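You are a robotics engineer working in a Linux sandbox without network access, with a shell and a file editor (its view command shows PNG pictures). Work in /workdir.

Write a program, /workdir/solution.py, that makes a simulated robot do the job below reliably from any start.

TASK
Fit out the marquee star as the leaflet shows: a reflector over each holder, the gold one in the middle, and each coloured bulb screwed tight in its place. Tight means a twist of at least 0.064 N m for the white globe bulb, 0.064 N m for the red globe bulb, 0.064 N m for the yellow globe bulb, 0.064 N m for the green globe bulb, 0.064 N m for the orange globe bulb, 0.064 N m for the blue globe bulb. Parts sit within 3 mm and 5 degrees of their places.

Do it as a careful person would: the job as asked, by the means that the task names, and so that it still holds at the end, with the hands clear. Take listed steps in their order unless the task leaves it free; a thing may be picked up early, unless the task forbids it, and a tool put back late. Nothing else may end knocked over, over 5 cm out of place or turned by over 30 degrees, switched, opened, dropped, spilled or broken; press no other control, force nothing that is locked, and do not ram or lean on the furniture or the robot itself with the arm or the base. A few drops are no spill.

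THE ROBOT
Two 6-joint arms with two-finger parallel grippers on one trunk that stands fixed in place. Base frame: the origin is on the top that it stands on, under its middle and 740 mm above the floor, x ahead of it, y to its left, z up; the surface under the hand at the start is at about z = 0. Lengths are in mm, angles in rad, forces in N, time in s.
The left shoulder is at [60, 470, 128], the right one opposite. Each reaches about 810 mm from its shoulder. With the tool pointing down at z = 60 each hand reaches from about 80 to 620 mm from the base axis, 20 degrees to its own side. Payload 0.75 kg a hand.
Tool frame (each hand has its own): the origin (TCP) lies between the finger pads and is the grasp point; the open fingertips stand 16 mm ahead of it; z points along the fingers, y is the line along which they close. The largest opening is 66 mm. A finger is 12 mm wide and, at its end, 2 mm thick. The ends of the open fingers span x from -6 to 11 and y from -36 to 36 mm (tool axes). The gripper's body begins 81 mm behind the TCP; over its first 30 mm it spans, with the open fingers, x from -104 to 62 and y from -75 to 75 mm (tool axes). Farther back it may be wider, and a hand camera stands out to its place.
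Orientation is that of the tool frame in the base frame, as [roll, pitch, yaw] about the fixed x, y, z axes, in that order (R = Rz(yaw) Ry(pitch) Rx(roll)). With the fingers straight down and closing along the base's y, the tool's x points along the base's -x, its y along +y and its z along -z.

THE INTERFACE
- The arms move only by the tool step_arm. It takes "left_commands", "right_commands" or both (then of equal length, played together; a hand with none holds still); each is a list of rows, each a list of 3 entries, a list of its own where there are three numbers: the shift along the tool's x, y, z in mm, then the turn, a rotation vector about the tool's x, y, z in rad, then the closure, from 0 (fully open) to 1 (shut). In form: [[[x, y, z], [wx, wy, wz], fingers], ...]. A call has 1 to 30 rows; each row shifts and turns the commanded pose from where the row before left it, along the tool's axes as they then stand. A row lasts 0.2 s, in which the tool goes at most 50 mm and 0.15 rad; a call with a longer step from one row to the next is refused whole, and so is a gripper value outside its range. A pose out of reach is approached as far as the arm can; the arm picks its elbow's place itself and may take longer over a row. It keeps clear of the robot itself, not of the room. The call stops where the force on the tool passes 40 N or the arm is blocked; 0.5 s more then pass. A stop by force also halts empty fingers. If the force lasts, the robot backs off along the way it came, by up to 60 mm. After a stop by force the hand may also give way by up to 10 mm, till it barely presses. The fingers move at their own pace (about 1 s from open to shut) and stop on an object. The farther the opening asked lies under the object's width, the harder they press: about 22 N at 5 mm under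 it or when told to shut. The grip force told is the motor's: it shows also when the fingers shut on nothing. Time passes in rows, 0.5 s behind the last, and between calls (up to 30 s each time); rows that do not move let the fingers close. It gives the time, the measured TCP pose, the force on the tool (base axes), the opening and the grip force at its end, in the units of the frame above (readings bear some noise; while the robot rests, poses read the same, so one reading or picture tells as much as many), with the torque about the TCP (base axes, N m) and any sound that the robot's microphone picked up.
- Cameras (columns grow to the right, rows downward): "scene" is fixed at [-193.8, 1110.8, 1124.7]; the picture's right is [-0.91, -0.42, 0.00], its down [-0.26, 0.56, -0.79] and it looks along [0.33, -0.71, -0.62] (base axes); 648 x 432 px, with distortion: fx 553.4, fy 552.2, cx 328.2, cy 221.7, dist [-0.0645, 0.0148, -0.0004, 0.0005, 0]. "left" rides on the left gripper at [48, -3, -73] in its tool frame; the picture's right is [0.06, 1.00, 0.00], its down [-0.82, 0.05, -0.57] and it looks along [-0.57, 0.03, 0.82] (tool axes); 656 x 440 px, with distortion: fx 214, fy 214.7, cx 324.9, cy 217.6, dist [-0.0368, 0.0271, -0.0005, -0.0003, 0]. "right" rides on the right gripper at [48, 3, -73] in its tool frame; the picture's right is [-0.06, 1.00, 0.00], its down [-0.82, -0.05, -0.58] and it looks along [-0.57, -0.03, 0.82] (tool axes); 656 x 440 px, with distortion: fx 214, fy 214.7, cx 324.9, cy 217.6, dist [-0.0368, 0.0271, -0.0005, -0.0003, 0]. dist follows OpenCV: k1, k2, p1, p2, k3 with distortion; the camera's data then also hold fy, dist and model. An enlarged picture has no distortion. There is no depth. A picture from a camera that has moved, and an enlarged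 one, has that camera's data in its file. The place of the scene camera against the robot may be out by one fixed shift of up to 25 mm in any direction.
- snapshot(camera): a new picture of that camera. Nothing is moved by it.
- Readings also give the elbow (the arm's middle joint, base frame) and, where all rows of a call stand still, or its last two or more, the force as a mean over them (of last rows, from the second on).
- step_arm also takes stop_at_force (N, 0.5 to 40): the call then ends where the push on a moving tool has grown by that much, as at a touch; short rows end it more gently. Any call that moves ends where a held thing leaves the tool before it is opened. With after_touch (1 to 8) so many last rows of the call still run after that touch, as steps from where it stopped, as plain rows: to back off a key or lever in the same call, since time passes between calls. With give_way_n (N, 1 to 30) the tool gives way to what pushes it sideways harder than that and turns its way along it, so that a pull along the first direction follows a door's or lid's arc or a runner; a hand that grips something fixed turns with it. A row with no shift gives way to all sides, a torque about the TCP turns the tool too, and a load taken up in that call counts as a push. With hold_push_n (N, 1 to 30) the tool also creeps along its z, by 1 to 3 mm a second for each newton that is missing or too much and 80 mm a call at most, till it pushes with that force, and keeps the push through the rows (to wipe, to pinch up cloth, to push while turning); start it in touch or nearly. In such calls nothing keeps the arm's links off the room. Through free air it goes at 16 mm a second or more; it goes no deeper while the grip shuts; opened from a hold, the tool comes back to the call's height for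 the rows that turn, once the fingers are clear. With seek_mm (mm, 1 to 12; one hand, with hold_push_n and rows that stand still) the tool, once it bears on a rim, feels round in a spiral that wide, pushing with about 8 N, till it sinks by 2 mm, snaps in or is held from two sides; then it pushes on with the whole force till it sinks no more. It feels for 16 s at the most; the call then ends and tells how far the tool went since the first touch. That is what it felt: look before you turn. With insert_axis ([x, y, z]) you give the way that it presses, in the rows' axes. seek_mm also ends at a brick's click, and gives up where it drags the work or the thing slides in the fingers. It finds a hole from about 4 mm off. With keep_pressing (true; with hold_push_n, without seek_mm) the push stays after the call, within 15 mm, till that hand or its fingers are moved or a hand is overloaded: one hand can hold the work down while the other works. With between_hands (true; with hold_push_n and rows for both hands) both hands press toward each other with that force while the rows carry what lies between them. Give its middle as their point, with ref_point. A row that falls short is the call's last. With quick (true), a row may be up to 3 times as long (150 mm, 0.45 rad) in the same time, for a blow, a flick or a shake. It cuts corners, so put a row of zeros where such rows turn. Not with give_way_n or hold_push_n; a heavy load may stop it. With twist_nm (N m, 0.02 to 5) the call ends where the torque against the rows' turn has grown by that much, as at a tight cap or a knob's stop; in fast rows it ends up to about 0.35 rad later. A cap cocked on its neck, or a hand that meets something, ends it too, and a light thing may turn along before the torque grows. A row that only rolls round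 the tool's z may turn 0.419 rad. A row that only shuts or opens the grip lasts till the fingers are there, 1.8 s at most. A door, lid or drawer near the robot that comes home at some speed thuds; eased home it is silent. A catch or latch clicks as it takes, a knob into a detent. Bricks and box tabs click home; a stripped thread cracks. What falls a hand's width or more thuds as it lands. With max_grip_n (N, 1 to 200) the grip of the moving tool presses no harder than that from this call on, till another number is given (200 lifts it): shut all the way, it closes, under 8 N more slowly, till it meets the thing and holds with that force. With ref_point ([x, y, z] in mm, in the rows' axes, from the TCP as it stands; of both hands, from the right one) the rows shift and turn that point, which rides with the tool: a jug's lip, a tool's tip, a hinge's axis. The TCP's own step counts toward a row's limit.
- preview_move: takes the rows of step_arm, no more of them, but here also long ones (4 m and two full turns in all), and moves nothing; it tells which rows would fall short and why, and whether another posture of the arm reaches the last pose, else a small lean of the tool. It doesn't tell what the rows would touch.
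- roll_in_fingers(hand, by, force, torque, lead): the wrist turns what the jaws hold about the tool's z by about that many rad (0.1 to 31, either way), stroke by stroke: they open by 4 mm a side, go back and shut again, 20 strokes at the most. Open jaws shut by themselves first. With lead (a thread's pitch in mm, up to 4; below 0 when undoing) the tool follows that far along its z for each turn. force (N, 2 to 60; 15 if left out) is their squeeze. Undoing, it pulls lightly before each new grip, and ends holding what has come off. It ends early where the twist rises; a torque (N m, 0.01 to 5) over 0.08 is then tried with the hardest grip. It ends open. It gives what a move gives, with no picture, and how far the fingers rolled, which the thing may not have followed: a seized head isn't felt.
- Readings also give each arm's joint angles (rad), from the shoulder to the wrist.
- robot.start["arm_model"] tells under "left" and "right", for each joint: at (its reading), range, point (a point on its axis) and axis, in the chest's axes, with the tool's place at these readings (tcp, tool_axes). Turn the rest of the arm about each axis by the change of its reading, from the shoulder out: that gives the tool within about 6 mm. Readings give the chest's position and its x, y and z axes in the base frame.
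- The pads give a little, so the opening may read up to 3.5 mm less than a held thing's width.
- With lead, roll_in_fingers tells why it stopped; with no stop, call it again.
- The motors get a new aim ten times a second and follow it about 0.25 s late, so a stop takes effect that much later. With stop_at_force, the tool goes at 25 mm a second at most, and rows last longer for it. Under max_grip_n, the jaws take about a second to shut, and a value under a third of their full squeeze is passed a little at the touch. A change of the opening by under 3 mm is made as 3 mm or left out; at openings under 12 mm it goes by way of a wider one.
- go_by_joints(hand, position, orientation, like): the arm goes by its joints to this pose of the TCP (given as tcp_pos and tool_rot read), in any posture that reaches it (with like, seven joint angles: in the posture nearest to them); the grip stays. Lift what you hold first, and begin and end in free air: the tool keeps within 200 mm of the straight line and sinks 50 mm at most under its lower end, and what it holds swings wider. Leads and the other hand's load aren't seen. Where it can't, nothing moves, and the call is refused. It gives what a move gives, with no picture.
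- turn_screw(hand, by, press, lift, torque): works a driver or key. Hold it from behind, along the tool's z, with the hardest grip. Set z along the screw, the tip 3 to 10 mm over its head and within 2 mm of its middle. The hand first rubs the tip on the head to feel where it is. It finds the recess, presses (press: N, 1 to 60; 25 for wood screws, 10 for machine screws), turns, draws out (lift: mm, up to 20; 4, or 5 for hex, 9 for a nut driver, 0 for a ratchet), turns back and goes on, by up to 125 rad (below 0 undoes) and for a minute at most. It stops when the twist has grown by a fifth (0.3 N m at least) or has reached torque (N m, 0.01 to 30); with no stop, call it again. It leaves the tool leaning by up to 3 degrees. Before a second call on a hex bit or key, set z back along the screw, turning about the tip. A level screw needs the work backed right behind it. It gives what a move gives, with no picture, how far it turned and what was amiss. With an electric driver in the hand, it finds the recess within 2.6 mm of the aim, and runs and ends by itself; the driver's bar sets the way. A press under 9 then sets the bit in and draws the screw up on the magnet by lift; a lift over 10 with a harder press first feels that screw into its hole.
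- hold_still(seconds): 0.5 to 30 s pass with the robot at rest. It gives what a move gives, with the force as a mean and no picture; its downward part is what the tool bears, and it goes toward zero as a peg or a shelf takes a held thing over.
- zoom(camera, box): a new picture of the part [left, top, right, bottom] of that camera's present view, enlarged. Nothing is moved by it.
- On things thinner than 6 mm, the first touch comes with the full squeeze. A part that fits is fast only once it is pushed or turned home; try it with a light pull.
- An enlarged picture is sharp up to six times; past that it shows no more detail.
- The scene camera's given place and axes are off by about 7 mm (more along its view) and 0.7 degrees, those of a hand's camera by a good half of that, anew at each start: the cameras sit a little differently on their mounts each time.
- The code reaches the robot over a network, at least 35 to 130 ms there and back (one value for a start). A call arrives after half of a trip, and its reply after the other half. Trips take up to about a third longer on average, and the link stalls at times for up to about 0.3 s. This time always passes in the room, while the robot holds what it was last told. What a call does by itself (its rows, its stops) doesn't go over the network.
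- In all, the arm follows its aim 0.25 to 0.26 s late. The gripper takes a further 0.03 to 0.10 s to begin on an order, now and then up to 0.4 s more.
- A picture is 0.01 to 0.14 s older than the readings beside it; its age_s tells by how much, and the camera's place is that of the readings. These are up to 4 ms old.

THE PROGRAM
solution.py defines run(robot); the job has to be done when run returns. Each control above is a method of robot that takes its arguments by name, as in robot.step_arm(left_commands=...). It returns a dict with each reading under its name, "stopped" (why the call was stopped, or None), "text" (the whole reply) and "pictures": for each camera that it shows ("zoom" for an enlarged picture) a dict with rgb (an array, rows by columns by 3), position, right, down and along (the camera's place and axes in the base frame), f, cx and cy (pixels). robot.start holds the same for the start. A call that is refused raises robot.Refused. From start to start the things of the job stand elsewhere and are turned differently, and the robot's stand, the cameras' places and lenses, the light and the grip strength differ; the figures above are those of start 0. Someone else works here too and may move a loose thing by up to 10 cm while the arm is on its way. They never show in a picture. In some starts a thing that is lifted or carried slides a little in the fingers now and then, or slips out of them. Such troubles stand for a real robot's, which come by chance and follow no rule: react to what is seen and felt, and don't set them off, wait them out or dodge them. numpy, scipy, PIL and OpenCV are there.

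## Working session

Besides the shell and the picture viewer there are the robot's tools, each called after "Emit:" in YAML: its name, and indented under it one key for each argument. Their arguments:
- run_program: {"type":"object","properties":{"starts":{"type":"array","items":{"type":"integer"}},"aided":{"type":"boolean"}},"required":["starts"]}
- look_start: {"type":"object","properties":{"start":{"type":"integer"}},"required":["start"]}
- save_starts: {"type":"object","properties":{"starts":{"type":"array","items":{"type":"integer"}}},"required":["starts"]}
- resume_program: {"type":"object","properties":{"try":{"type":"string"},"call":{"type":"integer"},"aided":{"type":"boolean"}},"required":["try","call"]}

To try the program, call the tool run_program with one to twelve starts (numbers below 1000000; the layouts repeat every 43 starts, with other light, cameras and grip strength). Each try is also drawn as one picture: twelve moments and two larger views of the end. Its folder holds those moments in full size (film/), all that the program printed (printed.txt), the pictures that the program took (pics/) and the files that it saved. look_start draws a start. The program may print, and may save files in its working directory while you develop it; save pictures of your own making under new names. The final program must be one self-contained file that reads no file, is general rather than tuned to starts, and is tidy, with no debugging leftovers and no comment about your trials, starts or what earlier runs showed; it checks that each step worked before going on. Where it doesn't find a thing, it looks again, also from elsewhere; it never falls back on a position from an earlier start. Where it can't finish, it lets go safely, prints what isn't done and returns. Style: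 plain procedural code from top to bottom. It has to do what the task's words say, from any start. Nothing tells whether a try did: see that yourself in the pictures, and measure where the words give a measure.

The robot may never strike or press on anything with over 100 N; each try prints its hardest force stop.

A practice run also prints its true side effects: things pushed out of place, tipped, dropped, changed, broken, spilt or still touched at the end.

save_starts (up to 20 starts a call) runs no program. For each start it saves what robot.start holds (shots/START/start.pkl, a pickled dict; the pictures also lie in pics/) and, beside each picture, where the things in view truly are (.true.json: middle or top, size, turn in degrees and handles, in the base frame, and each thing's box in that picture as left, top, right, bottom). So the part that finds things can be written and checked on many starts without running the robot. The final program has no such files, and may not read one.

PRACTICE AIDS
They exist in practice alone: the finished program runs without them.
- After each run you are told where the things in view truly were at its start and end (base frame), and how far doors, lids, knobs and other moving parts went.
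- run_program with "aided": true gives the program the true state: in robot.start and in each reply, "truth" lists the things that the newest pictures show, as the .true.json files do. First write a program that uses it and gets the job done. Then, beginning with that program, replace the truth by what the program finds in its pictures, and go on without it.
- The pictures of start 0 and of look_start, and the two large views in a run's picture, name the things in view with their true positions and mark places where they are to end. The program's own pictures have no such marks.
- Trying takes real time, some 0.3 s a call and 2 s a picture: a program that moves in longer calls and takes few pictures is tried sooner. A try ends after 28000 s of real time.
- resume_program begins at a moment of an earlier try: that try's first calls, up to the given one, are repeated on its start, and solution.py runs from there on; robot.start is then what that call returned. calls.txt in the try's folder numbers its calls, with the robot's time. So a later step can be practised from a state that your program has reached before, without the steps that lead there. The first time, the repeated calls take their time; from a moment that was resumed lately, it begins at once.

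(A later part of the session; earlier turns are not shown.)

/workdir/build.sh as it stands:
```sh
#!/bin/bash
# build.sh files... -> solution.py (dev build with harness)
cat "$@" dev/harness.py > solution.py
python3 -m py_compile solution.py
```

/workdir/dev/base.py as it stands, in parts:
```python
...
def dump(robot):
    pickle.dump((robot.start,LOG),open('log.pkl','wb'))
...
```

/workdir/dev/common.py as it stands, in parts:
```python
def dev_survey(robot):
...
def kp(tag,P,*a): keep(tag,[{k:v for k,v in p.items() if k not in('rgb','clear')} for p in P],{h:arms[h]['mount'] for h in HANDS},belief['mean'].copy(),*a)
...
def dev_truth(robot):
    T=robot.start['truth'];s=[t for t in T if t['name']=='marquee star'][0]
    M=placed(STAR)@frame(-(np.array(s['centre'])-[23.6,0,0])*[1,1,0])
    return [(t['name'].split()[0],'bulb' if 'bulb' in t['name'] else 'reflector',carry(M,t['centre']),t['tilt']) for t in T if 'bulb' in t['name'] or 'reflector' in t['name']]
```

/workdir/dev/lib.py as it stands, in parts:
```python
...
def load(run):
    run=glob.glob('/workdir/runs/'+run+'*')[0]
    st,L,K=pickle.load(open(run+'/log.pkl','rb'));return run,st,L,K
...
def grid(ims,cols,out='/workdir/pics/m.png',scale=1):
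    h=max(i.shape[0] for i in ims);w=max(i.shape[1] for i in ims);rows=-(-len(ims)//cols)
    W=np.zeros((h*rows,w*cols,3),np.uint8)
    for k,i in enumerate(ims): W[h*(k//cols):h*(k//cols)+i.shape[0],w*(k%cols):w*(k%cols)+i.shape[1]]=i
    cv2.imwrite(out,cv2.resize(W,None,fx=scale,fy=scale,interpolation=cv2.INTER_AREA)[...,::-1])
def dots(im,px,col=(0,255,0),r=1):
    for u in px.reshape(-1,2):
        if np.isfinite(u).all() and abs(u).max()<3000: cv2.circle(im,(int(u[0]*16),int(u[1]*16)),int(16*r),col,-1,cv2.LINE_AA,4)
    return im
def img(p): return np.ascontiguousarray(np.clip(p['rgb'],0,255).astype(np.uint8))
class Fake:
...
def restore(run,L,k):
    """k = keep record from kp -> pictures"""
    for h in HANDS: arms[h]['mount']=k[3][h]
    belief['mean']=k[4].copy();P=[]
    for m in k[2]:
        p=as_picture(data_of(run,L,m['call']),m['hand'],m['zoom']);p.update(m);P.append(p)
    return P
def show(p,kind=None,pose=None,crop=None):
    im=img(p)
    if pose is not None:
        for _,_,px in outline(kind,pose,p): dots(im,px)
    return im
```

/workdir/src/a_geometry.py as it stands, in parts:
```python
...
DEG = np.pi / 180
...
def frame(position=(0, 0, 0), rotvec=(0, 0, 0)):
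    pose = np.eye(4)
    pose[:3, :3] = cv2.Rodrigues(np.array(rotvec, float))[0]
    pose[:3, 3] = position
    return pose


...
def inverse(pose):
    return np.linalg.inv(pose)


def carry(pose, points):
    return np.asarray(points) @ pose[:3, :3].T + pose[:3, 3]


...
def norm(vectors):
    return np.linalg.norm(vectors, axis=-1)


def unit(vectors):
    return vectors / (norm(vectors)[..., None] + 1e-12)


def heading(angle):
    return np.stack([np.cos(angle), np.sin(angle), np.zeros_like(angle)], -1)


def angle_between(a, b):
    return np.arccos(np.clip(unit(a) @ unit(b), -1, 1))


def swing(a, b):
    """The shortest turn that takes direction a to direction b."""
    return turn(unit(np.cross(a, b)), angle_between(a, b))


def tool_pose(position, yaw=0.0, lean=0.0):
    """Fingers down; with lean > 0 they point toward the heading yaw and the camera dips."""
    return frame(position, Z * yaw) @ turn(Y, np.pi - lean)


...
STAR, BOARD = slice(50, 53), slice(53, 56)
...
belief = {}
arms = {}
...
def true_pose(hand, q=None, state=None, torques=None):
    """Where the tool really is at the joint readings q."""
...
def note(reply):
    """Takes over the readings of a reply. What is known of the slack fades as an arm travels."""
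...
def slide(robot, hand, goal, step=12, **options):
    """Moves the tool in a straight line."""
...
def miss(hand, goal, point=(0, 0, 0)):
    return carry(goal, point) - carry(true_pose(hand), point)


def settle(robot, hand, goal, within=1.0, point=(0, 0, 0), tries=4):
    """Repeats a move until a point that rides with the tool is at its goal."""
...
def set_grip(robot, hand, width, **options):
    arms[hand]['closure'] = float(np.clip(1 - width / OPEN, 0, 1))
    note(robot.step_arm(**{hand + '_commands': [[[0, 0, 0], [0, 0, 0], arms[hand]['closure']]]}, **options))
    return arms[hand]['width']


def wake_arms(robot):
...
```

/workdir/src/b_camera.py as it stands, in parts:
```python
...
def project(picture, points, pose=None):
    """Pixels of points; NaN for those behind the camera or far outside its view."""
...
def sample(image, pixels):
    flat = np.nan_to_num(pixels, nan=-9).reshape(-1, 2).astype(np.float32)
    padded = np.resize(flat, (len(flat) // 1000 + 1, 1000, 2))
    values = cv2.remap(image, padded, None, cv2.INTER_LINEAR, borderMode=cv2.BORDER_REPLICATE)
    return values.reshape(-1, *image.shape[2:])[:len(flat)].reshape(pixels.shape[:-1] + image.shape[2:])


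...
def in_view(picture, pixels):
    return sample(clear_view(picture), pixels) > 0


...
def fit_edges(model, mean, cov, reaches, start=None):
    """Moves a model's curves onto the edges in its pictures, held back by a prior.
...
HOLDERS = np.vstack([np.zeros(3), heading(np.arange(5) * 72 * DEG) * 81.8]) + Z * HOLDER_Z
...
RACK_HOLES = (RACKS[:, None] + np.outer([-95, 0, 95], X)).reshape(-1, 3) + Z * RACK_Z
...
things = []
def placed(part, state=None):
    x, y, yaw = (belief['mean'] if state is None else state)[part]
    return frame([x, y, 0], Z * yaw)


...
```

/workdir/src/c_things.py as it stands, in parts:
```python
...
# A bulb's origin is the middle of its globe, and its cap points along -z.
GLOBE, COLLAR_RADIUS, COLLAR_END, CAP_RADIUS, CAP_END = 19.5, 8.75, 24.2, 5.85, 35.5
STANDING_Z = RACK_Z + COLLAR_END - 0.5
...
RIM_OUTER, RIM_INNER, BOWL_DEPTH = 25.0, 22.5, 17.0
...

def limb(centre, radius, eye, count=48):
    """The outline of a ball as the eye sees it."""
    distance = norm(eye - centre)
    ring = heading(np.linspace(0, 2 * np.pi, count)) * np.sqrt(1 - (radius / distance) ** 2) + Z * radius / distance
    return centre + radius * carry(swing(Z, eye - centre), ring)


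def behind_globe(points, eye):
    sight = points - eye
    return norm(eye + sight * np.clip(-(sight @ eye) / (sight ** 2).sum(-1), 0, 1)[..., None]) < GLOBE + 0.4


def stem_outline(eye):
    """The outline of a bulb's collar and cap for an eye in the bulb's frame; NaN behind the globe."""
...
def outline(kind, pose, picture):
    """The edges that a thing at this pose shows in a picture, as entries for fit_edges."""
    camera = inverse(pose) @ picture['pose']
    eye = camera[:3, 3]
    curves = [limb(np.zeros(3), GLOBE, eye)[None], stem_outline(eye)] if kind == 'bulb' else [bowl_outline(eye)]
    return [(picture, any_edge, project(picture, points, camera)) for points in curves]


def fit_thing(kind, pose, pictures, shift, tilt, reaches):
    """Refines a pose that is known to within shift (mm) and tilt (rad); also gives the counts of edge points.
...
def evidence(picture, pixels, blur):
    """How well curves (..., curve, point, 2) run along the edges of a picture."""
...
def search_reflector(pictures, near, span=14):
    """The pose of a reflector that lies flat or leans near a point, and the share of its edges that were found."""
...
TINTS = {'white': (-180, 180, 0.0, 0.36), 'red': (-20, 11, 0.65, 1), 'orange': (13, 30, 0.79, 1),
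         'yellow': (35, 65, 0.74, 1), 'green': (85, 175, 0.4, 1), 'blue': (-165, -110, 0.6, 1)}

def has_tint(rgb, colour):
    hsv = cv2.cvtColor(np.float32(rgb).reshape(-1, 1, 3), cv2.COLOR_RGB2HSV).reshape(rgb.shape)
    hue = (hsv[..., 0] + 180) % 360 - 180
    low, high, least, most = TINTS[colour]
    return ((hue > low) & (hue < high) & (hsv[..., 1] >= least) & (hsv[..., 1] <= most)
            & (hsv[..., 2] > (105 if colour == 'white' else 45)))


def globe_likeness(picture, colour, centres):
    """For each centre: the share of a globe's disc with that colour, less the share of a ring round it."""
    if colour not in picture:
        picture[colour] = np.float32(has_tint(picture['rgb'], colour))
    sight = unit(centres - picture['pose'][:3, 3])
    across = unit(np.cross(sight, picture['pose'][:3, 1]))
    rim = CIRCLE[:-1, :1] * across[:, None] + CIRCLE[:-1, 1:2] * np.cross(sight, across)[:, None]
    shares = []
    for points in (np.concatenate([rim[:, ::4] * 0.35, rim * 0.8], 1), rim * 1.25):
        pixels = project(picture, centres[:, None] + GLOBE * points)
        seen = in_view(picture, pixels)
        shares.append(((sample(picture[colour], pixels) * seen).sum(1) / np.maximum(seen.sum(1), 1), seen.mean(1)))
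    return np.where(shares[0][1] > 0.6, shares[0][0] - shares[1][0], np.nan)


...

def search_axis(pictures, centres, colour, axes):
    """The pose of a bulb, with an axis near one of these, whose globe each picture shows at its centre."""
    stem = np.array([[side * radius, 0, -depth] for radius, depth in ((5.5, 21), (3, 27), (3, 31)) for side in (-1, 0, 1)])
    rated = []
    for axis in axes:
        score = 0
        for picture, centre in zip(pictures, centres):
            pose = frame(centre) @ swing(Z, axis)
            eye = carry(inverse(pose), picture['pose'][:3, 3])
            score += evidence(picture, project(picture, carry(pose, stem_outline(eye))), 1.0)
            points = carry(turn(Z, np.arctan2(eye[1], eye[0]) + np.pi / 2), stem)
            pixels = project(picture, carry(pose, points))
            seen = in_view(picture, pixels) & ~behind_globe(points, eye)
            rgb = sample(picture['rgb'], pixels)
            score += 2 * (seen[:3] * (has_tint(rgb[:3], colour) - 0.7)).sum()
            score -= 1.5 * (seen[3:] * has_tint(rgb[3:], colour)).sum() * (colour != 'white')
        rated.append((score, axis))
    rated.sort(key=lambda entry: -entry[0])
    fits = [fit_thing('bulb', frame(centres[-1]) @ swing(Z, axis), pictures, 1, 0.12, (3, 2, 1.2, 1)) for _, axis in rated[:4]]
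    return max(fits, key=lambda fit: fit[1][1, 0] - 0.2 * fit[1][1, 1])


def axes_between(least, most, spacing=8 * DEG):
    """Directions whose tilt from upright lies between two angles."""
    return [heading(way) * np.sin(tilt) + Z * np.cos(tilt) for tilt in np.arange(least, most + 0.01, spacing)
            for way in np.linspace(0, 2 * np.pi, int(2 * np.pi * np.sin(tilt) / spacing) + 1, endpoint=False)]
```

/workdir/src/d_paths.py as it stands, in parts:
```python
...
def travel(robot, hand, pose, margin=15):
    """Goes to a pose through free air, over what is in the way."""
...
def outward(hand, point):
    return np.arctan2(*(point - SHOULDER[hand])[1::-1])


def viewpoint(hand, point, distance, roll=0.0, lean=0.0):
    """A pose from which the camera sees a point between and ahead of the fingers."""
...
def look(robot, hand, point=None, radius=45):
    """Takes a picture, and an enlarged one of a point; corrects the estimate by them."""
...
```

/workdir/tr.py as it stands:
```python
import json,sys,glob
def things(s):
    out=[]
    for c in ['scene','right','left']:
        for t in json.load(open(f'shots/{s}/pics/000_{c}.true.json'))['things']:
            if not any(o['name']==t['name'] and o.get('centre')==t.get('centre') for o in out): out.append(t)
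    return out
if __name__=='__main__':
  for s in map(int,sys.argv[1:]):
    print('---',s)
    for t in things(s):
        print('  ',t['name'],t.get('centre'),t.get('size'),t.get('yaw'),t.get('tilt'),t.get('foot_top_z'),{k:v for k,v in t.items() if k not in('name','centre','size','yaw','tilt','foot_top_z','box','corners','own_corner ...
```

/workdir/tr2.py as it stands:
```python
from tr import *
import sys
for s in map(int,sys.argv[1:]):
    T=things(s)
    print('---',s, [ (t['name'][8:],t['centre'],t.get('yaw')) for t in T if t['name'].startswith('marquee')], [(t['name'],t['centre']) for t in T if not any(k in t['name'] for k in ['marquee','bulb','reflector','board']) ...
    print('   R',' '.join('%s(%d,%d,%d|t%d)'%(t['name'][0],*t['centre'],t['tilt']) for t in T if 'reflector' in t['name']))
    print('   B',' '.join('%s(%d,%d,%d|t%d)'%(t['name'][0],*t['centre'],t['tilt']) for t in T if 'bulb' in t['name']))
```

```bash
cd /workdir; python3 - <<'EOF'
s=open('src/c_things.py').read()
a=s.index("def limb(");b=s.index("def behind_globe")
s=s[:a]+'''def limbs(centres, eye, radius=GLOBE, count=48):
    """The outlines of balls as the eye sees them."""
    distance, toward = norm(eye - centres)[:, None, None], unit(eye - centres)[:, None]
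    across = unit(np.cross([0.6, 0.8, 0], toward))
    ring = heading(np.linspace(0, 2 * np.pi, count))
    ring = ring[:, :1] * across + ring[:, 1:2] * np.cross(toward, across)
    return centres[:, None] + radius * (ring * np.sqrt(np.abs(1 - (radius / distance) ** 2)) + toward * radius / distance)


'''+s[b:]
s=s.replace("[limb(np.zeros(3), GLOBE, eye)[None], stem_outline(eye)]","[limbs(np.zeros((1, 3)), eye), stem_outline(eye)]")
s=s.replace("'green': (85, 175, 0.4, 1), 'blue': (-165, -110, 0.6, 1)","'green': (85, 175, 0.3, 1), 'blue': (-165, -110, 0.42, 1)")
a=s.index("def globe_likeness");b=s.index("def search_axis")
s=s[:a]+'''def tinted_share(picture, colour, centres, scales):
    """For each centre: the share of rings, scaled from a globe's outline, with that colour; and the share in view."""
    if colour not in picture:
        picture[colour] = np.float32(has_tint(picture['rgb'], colour))
    rings = [limbs(centres, picture['pose'][:3, 3], GLOBE * scale, int(16 * scale) + 1)[:, 1:] for scale in scales]
    pixels = project(picture, np.concatenate(rings, 1))
    seen = in_view(picture, pixels)
    return (sample(picture[colour], pixels) * seen).sum(1) / np.maximum(seen.sum(1), 1), seen.mean(1)


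def globe_likeness(picture, colour, centres):
    """For each centre: the share of a globe's disc with that colour, less the share of a ring round it."""
    inside, seen = tinted_share(picture, colour, centres, (0.35, 0.8))
    return np.where(seen > 0.5, inside - tinted_share(picture, colour, centres, (1.25,))[0], np.nan)


def spots_round(centre, span, step):
    return np.mgrid[-span:span + 0.1:step, -span:span + 0.1:step, :1].reshape(3, -1).T + centre


def fit_globe(picture, colour, near, depth=16, span=6):
    """The centre of a globe near a point, and the share of its outline that was found."""
    eye = picture['pose'][:3, 3]
    along_sight = frame(near) @ swing(Z, eye - near)
    centres = carry(along_sight, np.vstack([spots_round(Z * z, span, 1) for z in np.arange(-depth, depth + 1, 4)]))
    contrast = tinted_share(picture, colour, centres, (0.88,))[0] - tinted_share(picture, colour, centres, (1.12,))[0]
    score = evidence(picture, project(picture, limbs(centres, eye)[:, None]), 0.9) + 15 * contrast
    x, _, counts = fit_edges(lambda x: [(picture, any_edge, project(picture, limbs(carry(along_sight, x[None]), eye)))],
                             carry(inverse(along_sight), centres[score.argmax()]), np.diag([1, 1, 4]) ** 2, (2, 1.5, 1, 1))
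    return carry(along_sight, x), counts[0, 0] / max(counts[0, 1], 24)


def search_globe(pictures, colour, near, span=32):
    """The centre of a globe of that colour near a point, from a picture and its enlargement; None if there is none."""
    centres = spots_round(np.array([near[0], near[1], np.clip(near[2], 27, 42)]), span, 2)
    likeness = np.nan_to_num(globe_likeness(pictures[0], colour, centres))
    rough = centres[likeness > likeness.max() - 0.04].mean(0)
    centre, share = fit_globe(pictures[-1], colour, rough)
    return centre if likeness.max() > 0.45 and share > 0.5 else None


'''+s[b:]
open('src/c_things.py','w').write(s)
EOF
cat > t15.py <<'EOF'
exec(open('dev/lib.py').read())
import time
ims=[];F=[]
for rn in ('012_start0','012_start5','012_start6','012_start23'):
    run,st,L,K=load(rn);wake_arms(Fake(st))
    for k in K:
        if k[1]=='thing' and k[6]=='bulb':
            P=restore(run,L,k);t=time.time();C=[];o=[]
            for pp in (P[:2],P[2:]):
                c=search_globe(pp,k[5],k[7]);C.append(c)
            if any(c is None for c in C): print('none',rn,k[5],C);continue
            o=[fit_globe(p,k[5],c,0,0)[1] for p,c in zip(P[1::2],C)];t1=time.time()-t
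            pose,n=search_axis([P[1],P[3]],C,k[5],axes_between(0,150*DEG));dt=time.time()-t
            print(rn[9:],k[5][:3],k[8],'tilt %.0f'%(angle_between(pose[:3,2],Z)/DEG),(carry(pose,-Z*8)-k[7]).round(1),(C[0]-C[1]).round(1),'z %.1f'%pose[2,3],np.array(o),n.ravel(),'%.1f %.1fs'%(t1,dt));F.append((P,pose))
            if k[8]>5: ims.append(show(P[1],'bulb',pose)[30:410,140:520])
grid(ims[:20],5,scale=.8)
pickle.dump([([{k:v for k,v in p.items() if isinstance(k,str) and k not in TINTS} for p in P[1::2]],pose) for P,pose in F],open('/tmp/bulbs.pkl','wb'))
EOF
python3 t15.py
```

```text
0 whi 90 tilt 91 [-1.4  1.9  1.5] [-0.1  0.1  1.3] z 21.3 [0.94 0.9 ] [88 96 47 92] 0.2 1.0s
0 red 100 tilt 101 [-1.1  1.4  3.1] [ 0.7 -1.2 -0.6] z 34.5 [0.9  0.85] [84 96 48 96] 0.2 1.0s
0 yel 90 tilt 93 [-1.2  1.8  2.2] [-0.1 -0.5  0.9] z 32.7 [0.88 0.96] [86 96 40 96] 0.2 0.9s
0 gre 0 tilt 40 [-4.9  4.3  4.9] [ 1.3 -0.6 -4.4] z 53.0 [0.69 0.96] [83 96  9 38] 0.2 0.9s
0 ora 90 tilt 94 [-1.4  0.3  2.8] [ 0.1 -1.   0.7] z 33.3 [0.94 0.88] [90 96 45 96] 0.2 1.0s
none 012_start0 blue [None, None]
5 whi 90 tilt 91 [-0.6  1.   2.3] [-1.2 -1.   2. ] z 22.1 [0.98 0.85] [67 96 54 96] 0.1 1.1s
5 red 129 tilt 129 [0.1 0.  3.4] [ 0.6 -0.9  0.1] z 33.4 [0.9  0.85] [84 96 60 96] 0.2 1.0s
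5 yel 90 tilt 92 [-0.3  0.6  2.1] [ 0.1 -1.2  0.4] z 32.8 [0.85 0.94] [85 96 46 96] 0.2 1.0s
5 gre 0 tilt 62 [ 5.6 -2.5  6.7] [ 1.4 -0.5 -3.1] z 52.5 [0.67 0.96] [91 96  8 44] 0.2 1.0s
5 ora 0 tilt 63 [7.  2.5 7.1] [ 0.9 -0.8  0.1] z 52.8 [0.92 0.96] [88 96  9 44] 0.1 1.0s
5 blu 90 tilt 103 [ 0.5  1.  -3.4] [-0.3  0.5  6.9] z 14.9 [0.85 0.46] [38 96 42 96] 0.2 1.0s
6 whi 90 tilt 69 [ 2.6 -0.5 -5.5] [-0.7  1.4  6.2] z 16.4 [0.98 0.58] [45 96 38 84] 0.2 1.0s
6 red 0 tilt 61 [7.1 2.  4.8] [ 0.1 -1.3  2.6] z 50.6 [0.98 0.71] [69 96 14 42] 0.2 1.0s
6 yel 90 tilt 91 [-0.8  1.5  2.4] [-0.2 -1.8  0.9] z 32.2 [0.77 0.85] [80 96 42 96] 0.2 1.0s
6 gre 101 tilt 101 [-0.6 -1.1  0.9] [ 0.1  1.  -0.7] z 30.3 [0.71 0.79] [73 96 59 96] 0.2 0.9s
none 012_start6 orange [array([ 236.44, -187.04,   33.3 ]), None]
6 blu 90 tilt 92 [-0.4  1.5  0.3] [0.6 0.4 0.4] z 20.1 [0.77 0.83] [79 96 57 96] 0.1 0.9s
23 whi 64 tilt 62 [-0.6  2.   2. ] [-0.7  0.2  0.9] z 22.7 [1. 1.] [94 96 45 90] 0.1 0.9s
23 red 0 tilt 64 [6.8 1.9 7.5] [ 0.3 -0.7 -0.4] z 53.0 [0.9  0.92] [85 96 10 50] 0.1 0.9s
23 yel 64 tilt 88 [-2.9  2.3  7.7] [-0.2 -0.8 -0.9] z 24.0 [1. 1.] [96 96 14 76] 0.1 0.9s
23 gre 129 tilt 130 [-0.3  0.3  0.2] [-0.9 -1.   4.2] z 30.1 [0.83 0.6 ] [74 96 55 96] 0.1 0.9s
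23 ora 90 tilt 88 [-0.5  1.2  2.9] [ 0.1 -0.8 -0.7] z 33.2 [0.75 0.88] [83 96 46 96] 0.1 0.8s
none 012_start23 blue [None, None]
```

```bash
cd /workdir; cat > t17.py <<'EOF'
exec(open('dev/lib.py').read())
ims=[]
for rn,col in (('012_start0','blue'),('012_start5','blue'),('012_start6','white'),('012_start6','orange'),('012_start23','blue')):
    run,st,L,K=load(rn);wake_arms(Fake(st))
    for k in K:
        if k[1]=='thing' and k[5]==col:
            P=restore(run,L,k)
            for pictures in (P[2:],):
                near=k[7];centres = spots_round(np.array([near[0], near[1], np.clip(near[2], 27, 42)]), 32, 2)
                likeness = np.nan_to_num(globe_likeness(pictures[0], col, centres))
                rough = centres[likeness > likeness.max() - 0.04].mean(0)
                c,sh=fit_globe(pictures[1],col,rough);print(col,likeness.max(),rough-near,c-near,sh)
                p=pictures[1];im=img(p);im[has_tint(p['rgb'],col)&(np.indices(im.shape[:2]).sum(0)%4==0)]=255
                dots(im,project(p,limbs(rough[None],p['pose'][:3,3])),(255,0,0));dots(im,project(p,limbs(c[None],p['pose'][:3,3])));ims.append(im)
grid(ims,3,scale=.7)
EOF
python3 t17.py
```

```text
blue 0.8658088235294118 [-4. -4.  7.] [-1.53 -7.21 -2.97] 0.4791666666666667
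blue 0.8608685661764706 [ 0. 10.  7.] [ 3.73  8.55 -5.59] 0.5208333333333334
white 0.9481617647058823 [ 1. -3.  8.] [ 4.21 -7.76 -2.33] 0.5625
orange 0.9411764705882353 [-2.  7.  0.] [ 0.31  6.98 -8.66] 0.4375
blue 0.9013097426470589 [-3. -4.  7.] [-0.39 -8.17 -5.31] 0.5
```

View /workdir/pics/m.png

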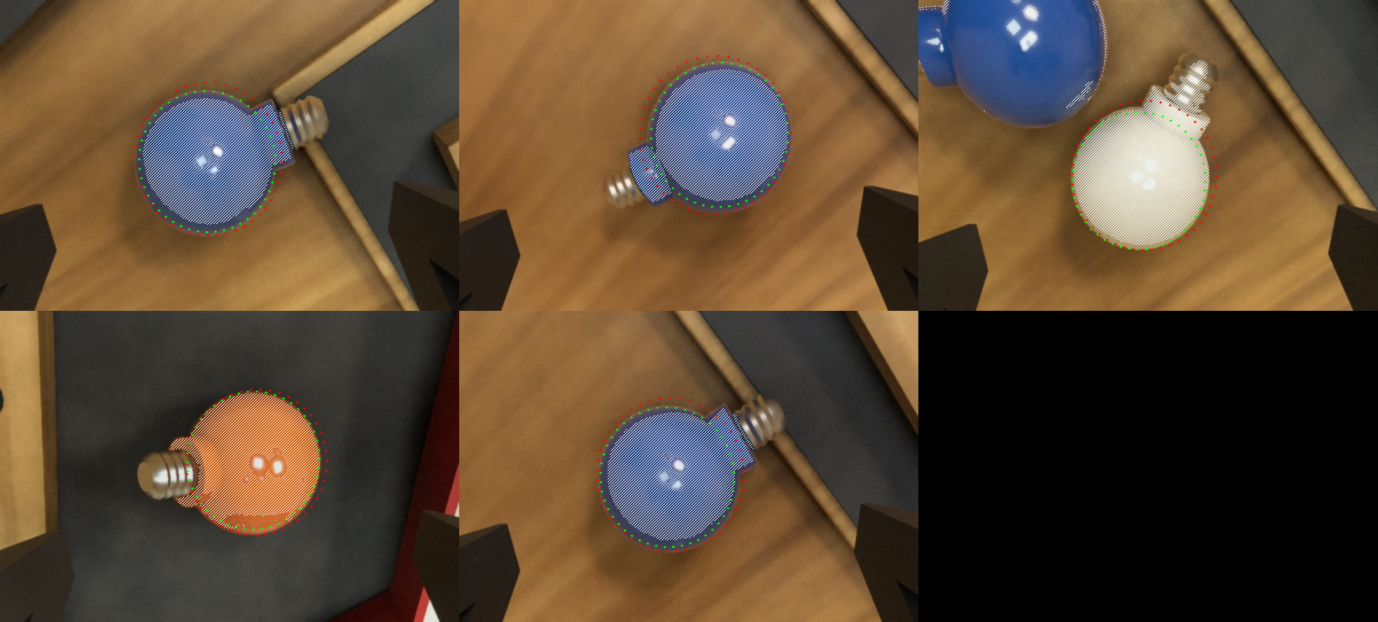

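```bash
cd /workdir; cat > t17.py <<'EOF'
exec(open('dev/lib.py').read())
ims=[]
for rn,col in (('012_start0','blue'),('012_start5','blue'),('012_start6','white'),('012_start6','orange'),('012_start23','blue'),('012_start6','green')):
    run,st,L,K=load(rn);wake_arms(Fake(st))
    for k in K:
        if k[1]=='thing' and k[5]==col:
            P=restore(run,L,k)
            pictures=P[2:]
            near=k[7];centres = spots_round(np.array([near[0], near[1], np.clip(near[2], 27, 42)]), 32, 2)
            likeness = np.nan_to_num(globe_likeness(pictures[0], col, centres))
            rough = centres[likeness > likeness.max() - 0.04].mean(0)
            c,sh=fit_globe(pictures[1],col,rough)
            p=pictures[1]
            px=np.array([project(p,limbs(c[None],p['pose'][:3,3],r,400))[0] for r in np.arange(14,24,.1)])
            im=sample(p['rgb'],px);g=norm(np.gradient(im,axis=0))
            ims+=[np.uint8(im),np.uint8(np.clip(np.sqrt(g)*70,0,255))[...,None].repeat(3,2)]
grid(ims,2,scale=1.5)
EOF
python3 t17.py
```

```text
(no output)
```

View /workdir/pics/m.png

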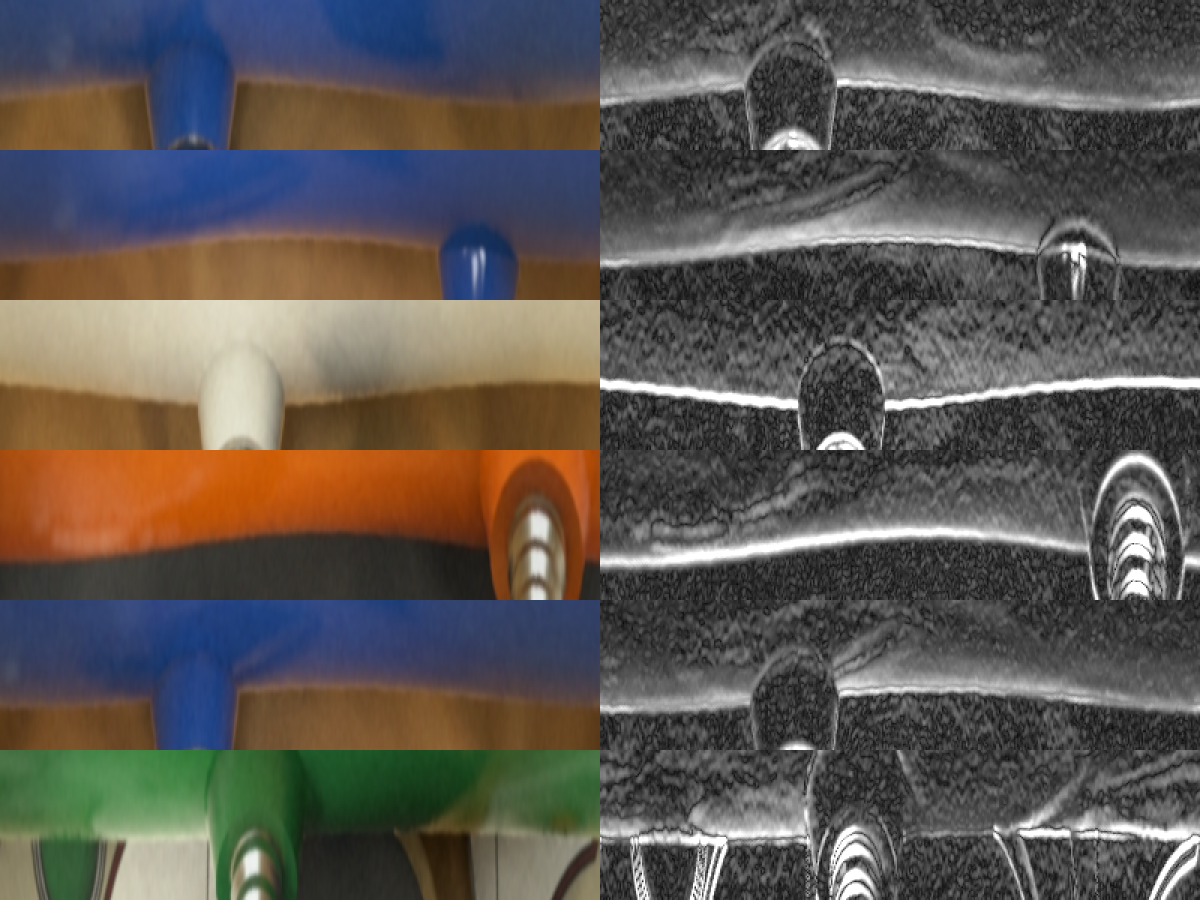

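```bash
cd /workdir; python3 - <<'EOF'
s=open('src/c_things.py').read()
a=s.index("    score = evidence(picture, project(picture, limbs");b=s.index("    return carry(along_sight, x), counts")
s=s[:a]+'''    inner, outer = (project(picture, limbs(centres, eye, GLOBE + side)) for side in (-0.7, 0.7))
    steps = norm(sample(picture['rgb'], inner) - sample(picture['rgb'], outer)) * in_view(picture, outer)
    score = np.sqrt(steps).mean(1) + 3 * contrast
    x, _, counts = fit_edges(lambda x: [(picture, any_edge, project(picture, limbs(carry(along_sight, x[None]), eye)))],
                             carry(inverse(along_sight), centres[score.argmax()]), np.diag([2, 2, 8]) ** 2, (3, 2, 1.2, 1))
'''+s[b:]
open('src/c_things.py','w').write(s)
EOF
python3 t15.py
```

```text
0 whi 90 tilt 91 [-1.4  1.9  1.4] [-0.1  0.1  1.3] z 21.3 [0.94 0.92] [90 96 46 92] 0.1 0.9s
0 red 100 tilt 101 [-1.1  1.4  3.1] [ 0.7 -1.2 -0.6] z 34.5 [0.9  0.85] [84 96 49 96] 0.1 1.0s
0 yel 90 tilt 93 [-1.2  1.8  2.2] [-0.1 -0.5  0.9] z 32.7 [0.88 0.96] [87 96 40 96] 0.1 0.9s
0 gre 0 tilt 41 [-5.   4.3  5.1] [ 1.  -1.4 -0.8] z 53.1 [0.9  0.96] [86 96  7 38] 0.1 0.9s
0 ora 90 tilt 94 [-1.4  0.3  2.8] [ 0.1 -1.   0.8] z 33.3 [0.94 0.88] [90 96 44 96] 0.1 0.9s
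0 blu 90 tilt 104 [-1.3  0.6  1.9] [ 1.5  0.9 -2. ] z 19.9 [0.88 0.69] [75 96 51 96] 0.1 0.9s
5 whi 90 tilt 91 [-0.6  1.   2.3] [-1.2 -1.   2. ] z 22.1 [0.96 0.85] [68 96 54 96] 0.1 0.9s
5 red 129 tilt 129 [0.1 0.  3.4] [ 0.6 -0.9  0.2] z 33.4 [0.88 0.85] [84 96 59 96] 0.1 0.9s
5 yel 90 tilt 92 [-0.3  0.6  2.1] [ 0.1 -1.2  0.4] z 32.8 [0.85 0.94] [86 96 48 96] 0.1 0.8s
5 gre 0 tilt 62 [ 5.6 -2.5  6.7] [ 0.6 -1.1  0.6] z 52.5 [0.94 0.96] [91 96  8 44] 0.1 0.9s
5 ora 0 tilt 63 [7.  2.6 7.1] [ 0.9 -0.8  0.1] z 52.8 [0.92 0.96] [87 96  9 44] 0.1 0.9s
5 blu 90 tilt 84 [-0.2  2.   1.7] [ 1.1 -0.4 -1.3] z 22.5 [0.85 0.85] [83 96 44 92] 0.1 0.9s
6 whi 90 tilt 88 [-0.2  1.9  2.3] [ 1.  -0.6  1.4] z 21.6 [0.96 0.85] [88 96 54 96] 0.1 0.8s
6 red 0 tilt 47 [-5.8  3.1  5.4] [ 1.3 -0.9 -0.4] z 52.9 [0.98 0.98] [88 96  6 42] 0.1 0.9s
6 yel 90 tilt 91 [-0.8  1.5  2.4] [-0.2 -1.8  0.9] z 32.2 [0.77 0.85] [80 96 40 96] 0.1 0.9s
6 gre 101 tilt 101 [-0.6 -1.   0.9] [0.4 0.3 0.1] z 30.4 [0.75 0.77] [76 96 58 96] 0.1 1.0s
6 ora 129 tilt 128 [-1.1 -0.4  3.1] [ 1.2 -0.6  0.3] z 33.1 [0.88 0.9 ] [85 96 59 96] 0.1 1.0s
6 blu 90 tilt 91 [-0.4  1.3  0.3] [0.3 0.  1.6] z 20.2 [0.79 0.92] [81 96 49 96] 0.1 1.0s
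23 whi 64 tilt 62 [-0.6  2.   2. ] [-0.7  0.2  0.9] z 22.7 [1. 1.] [94 96 47 90] 0.1 0.9s
23 red 0 tilt 64 [6.8 1.9 7.5] [ 0.3 -0.7 -0.3] z 53.0 [0.9  0.92] [84 96 10 50] 0.1 1.0s
23 yel 64 tilt 88 [-2.9  2.3  7.6] [-0.2 -0.8 -0.9] z 24.0 [1. 1.] [96 96 15 72] 0.1 0.9s
23 gre 129 tilt 130 [-1.   0.   3.3] [ 0.5 -0.6 -0. ] z 33.2 [0.83 0.88] [83 96 58 96] 0.1 1.0s
23 ora 90 tilt 88 [-0.5  1.2  3. ] [ 0.1 -0.8 -0.7] z 33.2 [0.75 0.88] [85 96 46 96] 0.1 0.9s
none 012_start23 blue [None, array([ 279.99, -447.69,   13.63])]
```

```bash
cd /workdir; sed -i 's/centres, (0.88,))\[0\] - tinted_share(picture, colour, centres, (1.12,))\[0\]/centres, (0.75,))[0] - tinted_share(picture, colour, centres, (1.12,))[0]/; s/GLOBE, COLLAR_RADIUS, COLLAR_END, CAP_RADIUS, CAP_END = 19.5, 8.75, 24.2, 5.85, 35.5/GLOBE, COLLAR_RADIUS, COLLAR_END, CAP_RADIUS, CAP_END = 19.9, 8.95, 24.5, 5.95, 35.5/; s/for side in (-0.7, 0.7))/for side in (-0.5, 0.7))/' src/c_things.py; python3 t15.py; cat > t18.py <<'EOF'
exec(open('dev/lib.py').read())
wake_arms(Fake(load('012_start0')[1]))
F=pickle.load(open('/tmp/bulbs.pkl','rb'));ims=[]
# side-on rectified views of the stem
for P,pose in F:
    for p in P:
        eye=carry(inverse(pose),p['pose'][:3,3]);el=np.arcsin(eye[2]/norm(eye))/DEG
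        if abs(el+8)<16:
            f=np.arctan2(eye[1],eye[0]);u,s=np.meshgrid(np.arange(-12,12,.08),np.arange(14,40,.08))
            pts=u[...,None]*heading(f+np.pi/2)-s[...,None]*Z
            im=np.uint8(sample(p['rgb'],project(p,carry(pose,pts))))
            for ss in range(15,40,5): im[int((ss-14)/.08),:12]=(0,255,0)
            for uu in range(-10,11,2): im[-8:,int((uu+12)/.08)]=(0,255,0)
            cv2.putText(im,'%d'%el,(5,15),0,.5,(255,255,255));ims.append(im)
grid(ims[:15],5)
EOF
python3 t18.py
```

```text
0 whi 90 tilt 91 [-1.   1.2 -1.6] [-0.   1.4  1.5] z 18.3 [0.94 0.92] [89 96 48 92] 0.1 1.0s
0 red 100 tilt 101 [-0.2  1.4  0.2] [ 0.  -0.1 -0.6] z 31.7 [0.9  0.85] [84 96 47 96] 0.1 1.0s
0 yel 90 tilt 87 [-0.5  1.3 -1.5] [-0.   0.9  0.9] z 29.9 [0.88 0.96] [88 96 44 92] 0.1 0.9s
0 gre 0 tilt 41 [-4.1  3.9  2.5] [ 0.5 -0.1 -0.9] z 50.5 [0.88 0.96] [87 96 10 36] 0.1 1.0s
0 ora 90 tilt 88 [-0.6 -0.5 -0.9] [-0.1  0.4  0.8] z 30.4 [0.94 0.88] [89 96 47 90] 0.1 1.0s
none 012_start0 blue [None, array([ 210.21, -440.14,   17.45])]
5 whi 90 tilt 90 [ 0.1  0.3 -0.6] [-1.2  0.3  2. ] z 19.4 [0.96 0.85] [89 96 57 96] 0.1 0.9s
5 red 129 tilt 129 [ 1.2 -0.1  0.6] [-0.2  0.2  0.1] z 30.5 [0.9  0.85] [84 96 68 96] 0.1 0.8s
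5 yel 90 tilt 90 [ 0.5  0.3 -1. ] [-0.2  0.1  0.5] z 30.0 [0.85 0.94] [84 96 50 96] 0.1 0.8s
5 gre 0 tilt 61 [ 6.3 -3.1  4. ] [0.2 0.1 0.6] z 49.9 [0.94 0.96] [92 96 11 42] 0.1 0.9s
5 ora 0 tilt 61 [7.8 2.5 4.3] [ 0.1  0.2 -0.1] z 50.2 [0.92 0.96] [87 96  8 34] 0.1 1.0s
5 blu 90 tilt 85 [ 0.8  1.  -2.2] [0.7 1.4 0.1] z 18.5 [0.85 0.94] [84 96 55 92] 0.1 1.0s
6 whi 90 tilt 88 [ 0.7  1.2 -0.5] [0.8 0.7 1.5] z 18.8 [0.96 0.85] [88 96 54 92] 0.1 0.9s
6 red 0 tilt 98 [ 7.9 -1.6  9.5] [ 0.4  0.2 -0.4] z 50.3 [0.98 0.98] [90 96 18 92] 0.1 0.9s
6 yel 90 tilt 91 [ 0.2  1.  -0.6] [-0.5 -0.4  0.9] z 29.3 [0.77 0.85] [78 96 47 96] 0.1 0.9s
6 gre 101 tilt 101 [ 1.1 -0.7 -1.2] [-0.8  1.1 -0.4] z 28.2 [0.75 0.75] [66 96 65 96] 0.1 1.0s
6 ora 129 tilt 129 [-0.1 -0.   0.2] [0.  0.1 0.3] z 30.2 [0.88 0.92] [85 96 64 96] 0.1 0.9s
6 blu 90 tilt 91 [ 0.4  0.7 -2.7] [0.2 1.4 1.6] z 17.2 [0.77 0.92] [80 96 61 96] 0.1 0.9s
23 whi 64 tilt 63 [-0.2  1.1 -0.8] [-0.3  1.5  0.9] z 19.9 [1. 1.] [95 96 55 86] 0.1 1.0s
23 red 0 tilt 62 [7.5 1.7 4.6] [-0.3  0.5 -0.5] z 50.3 [0.9  0.92] [87 96  9 36] 0.1 0.9s
23 yel 64 tilt 89 [-1.5  1.9  5.3] [-0.4  0.5 -0.8] z 21.5 [1. 1.] [96 96 15 76] 0.1 0.9s
23 gre 129 tilt 129 [-0.  -0.2  0.1] [-0.1  0.5 -0.1] z 30.0 [0.83 0.88] [82 96 64 96] 0.1 0.9s
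23 ora 90 tilt 90 [0.3 0.9 0.2] [-0.3  0.5 -0.6] z 30.2 [0.75 0.88] [80 96 51 96] 0.1 0.9s
23 blu 90 tilt 90 [ 0.5  0.1 -2.1] [-0.1  1.4  0.7] z 17.9 [0.96 0.85] [67 96 69 92] 0.1 0.9s
```

View /workdir/pics/m.png

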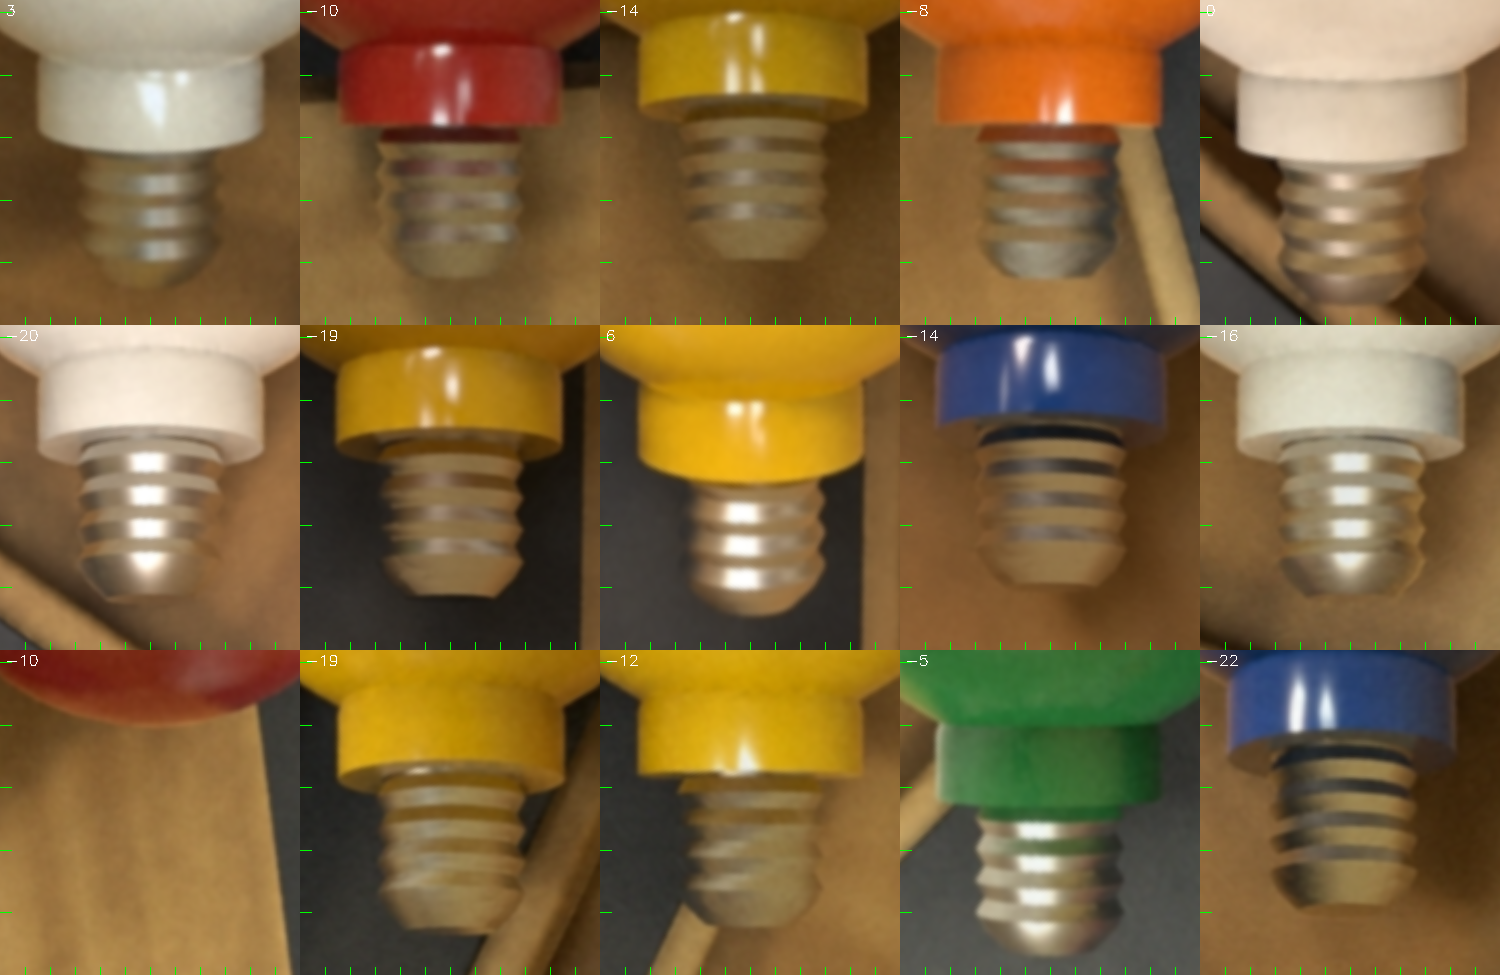

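```bash
cd /workdir; sed -i 's/= 19.9, 8.95, 24.5, 5.95, 35.5/= 19.8, 9.0, 24.4, 5.7, 35.8/' src/c_things.py
cat > dev/harness.py <<'EOF'


import pickle as _pickle, time as _time, traceback as _tb
np.set_printoptions(precision=2, suppress=True, linewidth=220)
_OUT = open('out.txt', 'w')
_LOG = []
_KEEP = []
def say(*a):
    print('[%d %.0f]' % (len(_LOG), arms['left']['reply']['time'] if arms.get('left', {}).get('reply') else 0), *a, file=_OUT, flush=True)
def keep(*a): _KEEP.append((len(_LOG),) + a)
def checkpoint(name, extra=None):
    slim = {h: {k: ({a: b for a, b in v.items() if a != 'pictures'} if k == 'reply' else v) for k, v in arms[h].items()} for h in arms}
    _pickle.dump((belief, slim, things, extra), open('cp_%s.pkl' % name, 'wb')); say('CHECKPOINT', name, 'after call', len(_LOG))
def resume(robot, path):
    b, a, t, extra = _pickle.load(open('/workdir/runs/' + path + '.pkl', 'rb'))
    belief.update(b); arms.update(a); things[:] = t
    return extra
class _Rec:
    def __init__(s, r): s._r = r; s.start = r.start; s.Refused = r.Refused
    def __getattr__(s, name):
        def call(**kw):
            r = getattr(s._r, name)(**kw)
            slim = dict(r)
            if r.get('pictures'): slim['pictures'] = {k: {a: b for a, b in p.items() if a != 'rgb'} for k, p in r['pictures'].items()}
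            _LOG.append((name, kw, slim, {h: np.array(arms[h].get('aim', np.zeros(6))) for h in arms}))
            if r.get('stopped'): say('STOPPED', name, r['stopped'])
            return r
        return call
_run = run
def run(robot):
    try: _run(_Rec(robot))
    except Exception: say(_tb.format_exc()); print('CRASH', _tb.format_exc()[-300:])
    _pickle.dump((robot.start, _LOG, _KEEP), open('log.pkl', 'wb'))
EOF
cat > dev/e3.py <<'EOF'

def gaze(hand, eye, target):
    """tool pose whose camera sits at eye and looks at target, upright"""
    z=unit(target-eye);x=unit(np.cross(z,Z));c=frame(eye);c[:3,:3]=np.stack([x,np.cross(z,x),z],1)
    return c@inverse(arms[hand]['mount'])
def rep(hand,tag,goal=None,pt=(0,0,0)):
    r=arms[hand]['reply'];say(tag,'tcp',carry(true_pose(hand),pt),'miss',miss(hand,goal,pt) if goal is not None else '','F',np.array(r[hand+'_ft_force']),'T',np.array(r[hand+'_torque']),'w',r[hand+'_grip_width'],r[hand+'_grasp_force'])
def watch(robot,hand,pt,tag,radius=35):
    P=look(robot,hand,pt,radius);kp(tag,P);say('watch',tag,P[1]['call'])
def run(robot):
    PP=dev_survey(robot);T=dev_truth(robot)
    for col,k,c,tilt in T: things.append({'kind':k,'colour':col,'pose':frame(c+Z*8.3)})
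    H=carry(placed(STAR),HOLDERS)
    h='left';t=[t for t in things if t['colour']=='gold'][0];c=t['pose'][:3,3]
    travel(robot,'right',gaze('right',H[0]+[-60,-170,95],H[0]))
    travel(robot,h,viewpoint(h,c,60));P=look(robot,h,c);t['pose'],sh=search_reflector(P[1:],c);say('refl',t['pose'][:3,2:].T,sh)
    c=t['pose'][:3,3];PAD=np.array([3.5,0,12.])
    g=tool_pose(c-Z*4,outward(h,c),12*DEG)@frame(-PAD)
    travel(robot,h,frame(Z*25)@g);look(robot,h);settle(robot,h,frame(Z*20)@g,1.5);slide(robot,h,g);rep(h,'down',g);settle(robot,h,g);rep(h,'settled',g)
    set_grip(robot,h,0,max_grip_n=10);rep(h,'grip',g)
    t['grip']=inverse(true_pose(h))@t['pose'];arms[h]['held']=t;say('grip',t['grip'][:3,2:].T)
    slide(robot,h,frame(Z*60)@g);rep(h,'lift')
    def measure():
        P=look(robot,h,carry(true_pose(h),t['grip'][:3,3]),30);kp('held',P)
        pose,n=fit_thing('reflector',t['pose'],P[1:],2,.08,(5,3,1.5,1,1));t['grip']=inverse(true_pose(h))@pose;say('grip',t['grip'][:3,2:].T*[[57.3],[1]],n.ravel())
    measure()
    def goal(z):
        lean=tool_pose(H[0],outward(h,H[0]),12*DEG)@t['grip']
        r=swing(lean[:3,2],Z)@lean;r[:3,3]=H[0]+Z*(z+BOWL_DEPTH)
        return r@inverse(t['grip'])
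    travel(robot,h,goal(25));measure();slide(robot,h,goal(5));measure()
    checkpoint('hover')
    for i in range(5):
        pt=carry(t['grip'],-Z*BOWL_DEPTH);rep(h,'hover',goal(3),pt)
        if norm(miss(h,goal(3),pt)[:2])<.5 and i: break
        slide(robot,h,goal(3))
    watch(robot,'right',H[0],'hover');measure()
    for z in (-2,-7,-12):
        slide(robot,h,goal(z),learn=False);rep(h,'down%d'%z,goal(z),pt)
    watch(robot,'right',H[0],'down');measure()
    set_grip(robot,h,60);arms[h]['held']=None;rep(h,'open');watch(robot,'right',H[0],'open')
    slide(robot,h,frame(Z*50)@true_pose(h));P=look(robot,h,H[0]);t['pose'],n=fit_thing('reflector',frame(H[0]+Z*2),P[1:],3,.1,(5,3,1.5,1,1));say('seated',t['pose'][:3,2:].T-[Z*0,H[0]],n.ravel())
    travel(robot,h,gaze(h,H[0]+[-60,170,95],H[0]))
    h='right';t=[t for t in things if t['colour']=='white'][0];c=t['pose'][:3,3]
    travel(robot,h,viewpoint(h,c,60));P=look(robot,h,c);c=search_globe(P,'white',c);say('globe',c,carry(placed(BOARD),RACK_HOLES)[4])
    hole=carry(placed(BOARD),RACK_HOLES)[4];c=hole+Z*COLLAR_END;t['pose']=frame(c)
    g=tool_pose(c,outward(h,c),0)@frame(-Z*3)
    travel(robot,h,frame(Z*40)@g);look(robot,h);settle(robot,h,frame(Z*35)@g,1.5);slide(robot,h,g);rep(h,'down',g);look(robot,h);settle(robot,h,g,.7);rep(h,'settled',g)
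    set_grip(robot,h,0,max_grip_n=8);rep(h,'grip',g)
    def globe():
        P=look(robot,h,carry(true_pose(h),Z*3),30);kp('heldb',P)
        c,sh=fit_globe(P[1],'white',carry(true_pose(h),Z*3),4,4);say('globe in hand',carry(inverse(true_pose(h)),c),sh,'world',c);return c
    c=globe();t['pose']=frame(c)@swing(Z,c-(hole-Z*6));t['grip']=inverse(true_pose(h))@t['pose'];arms[h]['held']=t;say('axis',t['pose'][:3,2]*57.3)
    slide(robot,h,frame(Z*50)@true_pose(h));rep(h,'lift');globe()
    def goal(z):
        lean=tool_pose(H[0],outward(h,H[0]),0)@t['grip']
        r=swing(lean[:3,2],Z)@lean;r[:3,3]=H[0]+Z*(z+CAP_END)
        return r@inverse(t['grip'])
    pt=carry(t['grip'],-Z*CAP_END)
    travel(robot,h,goal(25));globe();slide(robot,h,goal(4));globe();settle(robot,h,goal(4),.6,pt);rep(h,'hover',goal(4),pt);watch(robot,'left',H[0]+Z*15,'hover')
    checkpoint('bulb')
    for z in (-1,-5,-9,-13):
        slide(robot,h,goal(z),learn=False);rep(h,'down%d'%z,goal(z),pt);watch(robot,'left',H[0]+Z*15,'down')
    globe()
    for i in range(4):
        r=note(robot.roll_in_fingers(hand=h,by=6.28,force=8,torque=0.075,lead=2.54));say(r['text'][:900] if i==0 else r['text'][:300]);rep(h,'rolled',goal(0),pt);watch(robot,'left',H[0]+Z*15,'rolled');globe()
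EOF
./build.sh src/*.py dev/common.py dev/e3.py; python3 - <<'EOF'
import pickle
st=pickle.load(open('/workdir/shots/17/start.pkl','rb'));print([k for k in st])
EOF
python3 tr2.py 17
```

```text
['stopped', 'text', 'time', 'left_tcp_pos', 'left_tool_rot', 'left_ft_force', 'left_torque', 'left_grip_width', 'left_grasp_force', 'left_joint angles', 'left_elbow', 'right_tcp_pos', 'right_tool_rot', 'right_ft_force', 'right_torque', 'right_grip_width', 'right_grasp_force', 'right_joint angles', 'right_elbow', 'chest position', 'chest axes', 'pictures', 'arm_model']
--- 17 [('star', [376.0, -47.0, 32.0], -90.0), ('star leaflet', [648.0, -86.0, 133.0], -91.0)] []
   R g(374,273,20|t0) s(469,273,20|t0) s(279,168,20|t0) s(374,168,20|t0) s(495,154,20|t0) s(279,273,20|t0)
   B w(374,-367,42|t0) r(374,-262,42|t0) y(469,-367,42|t0) g(469,-262,42|t0) o(279,-262,42|t0) b(409,-439,19|t90)
```

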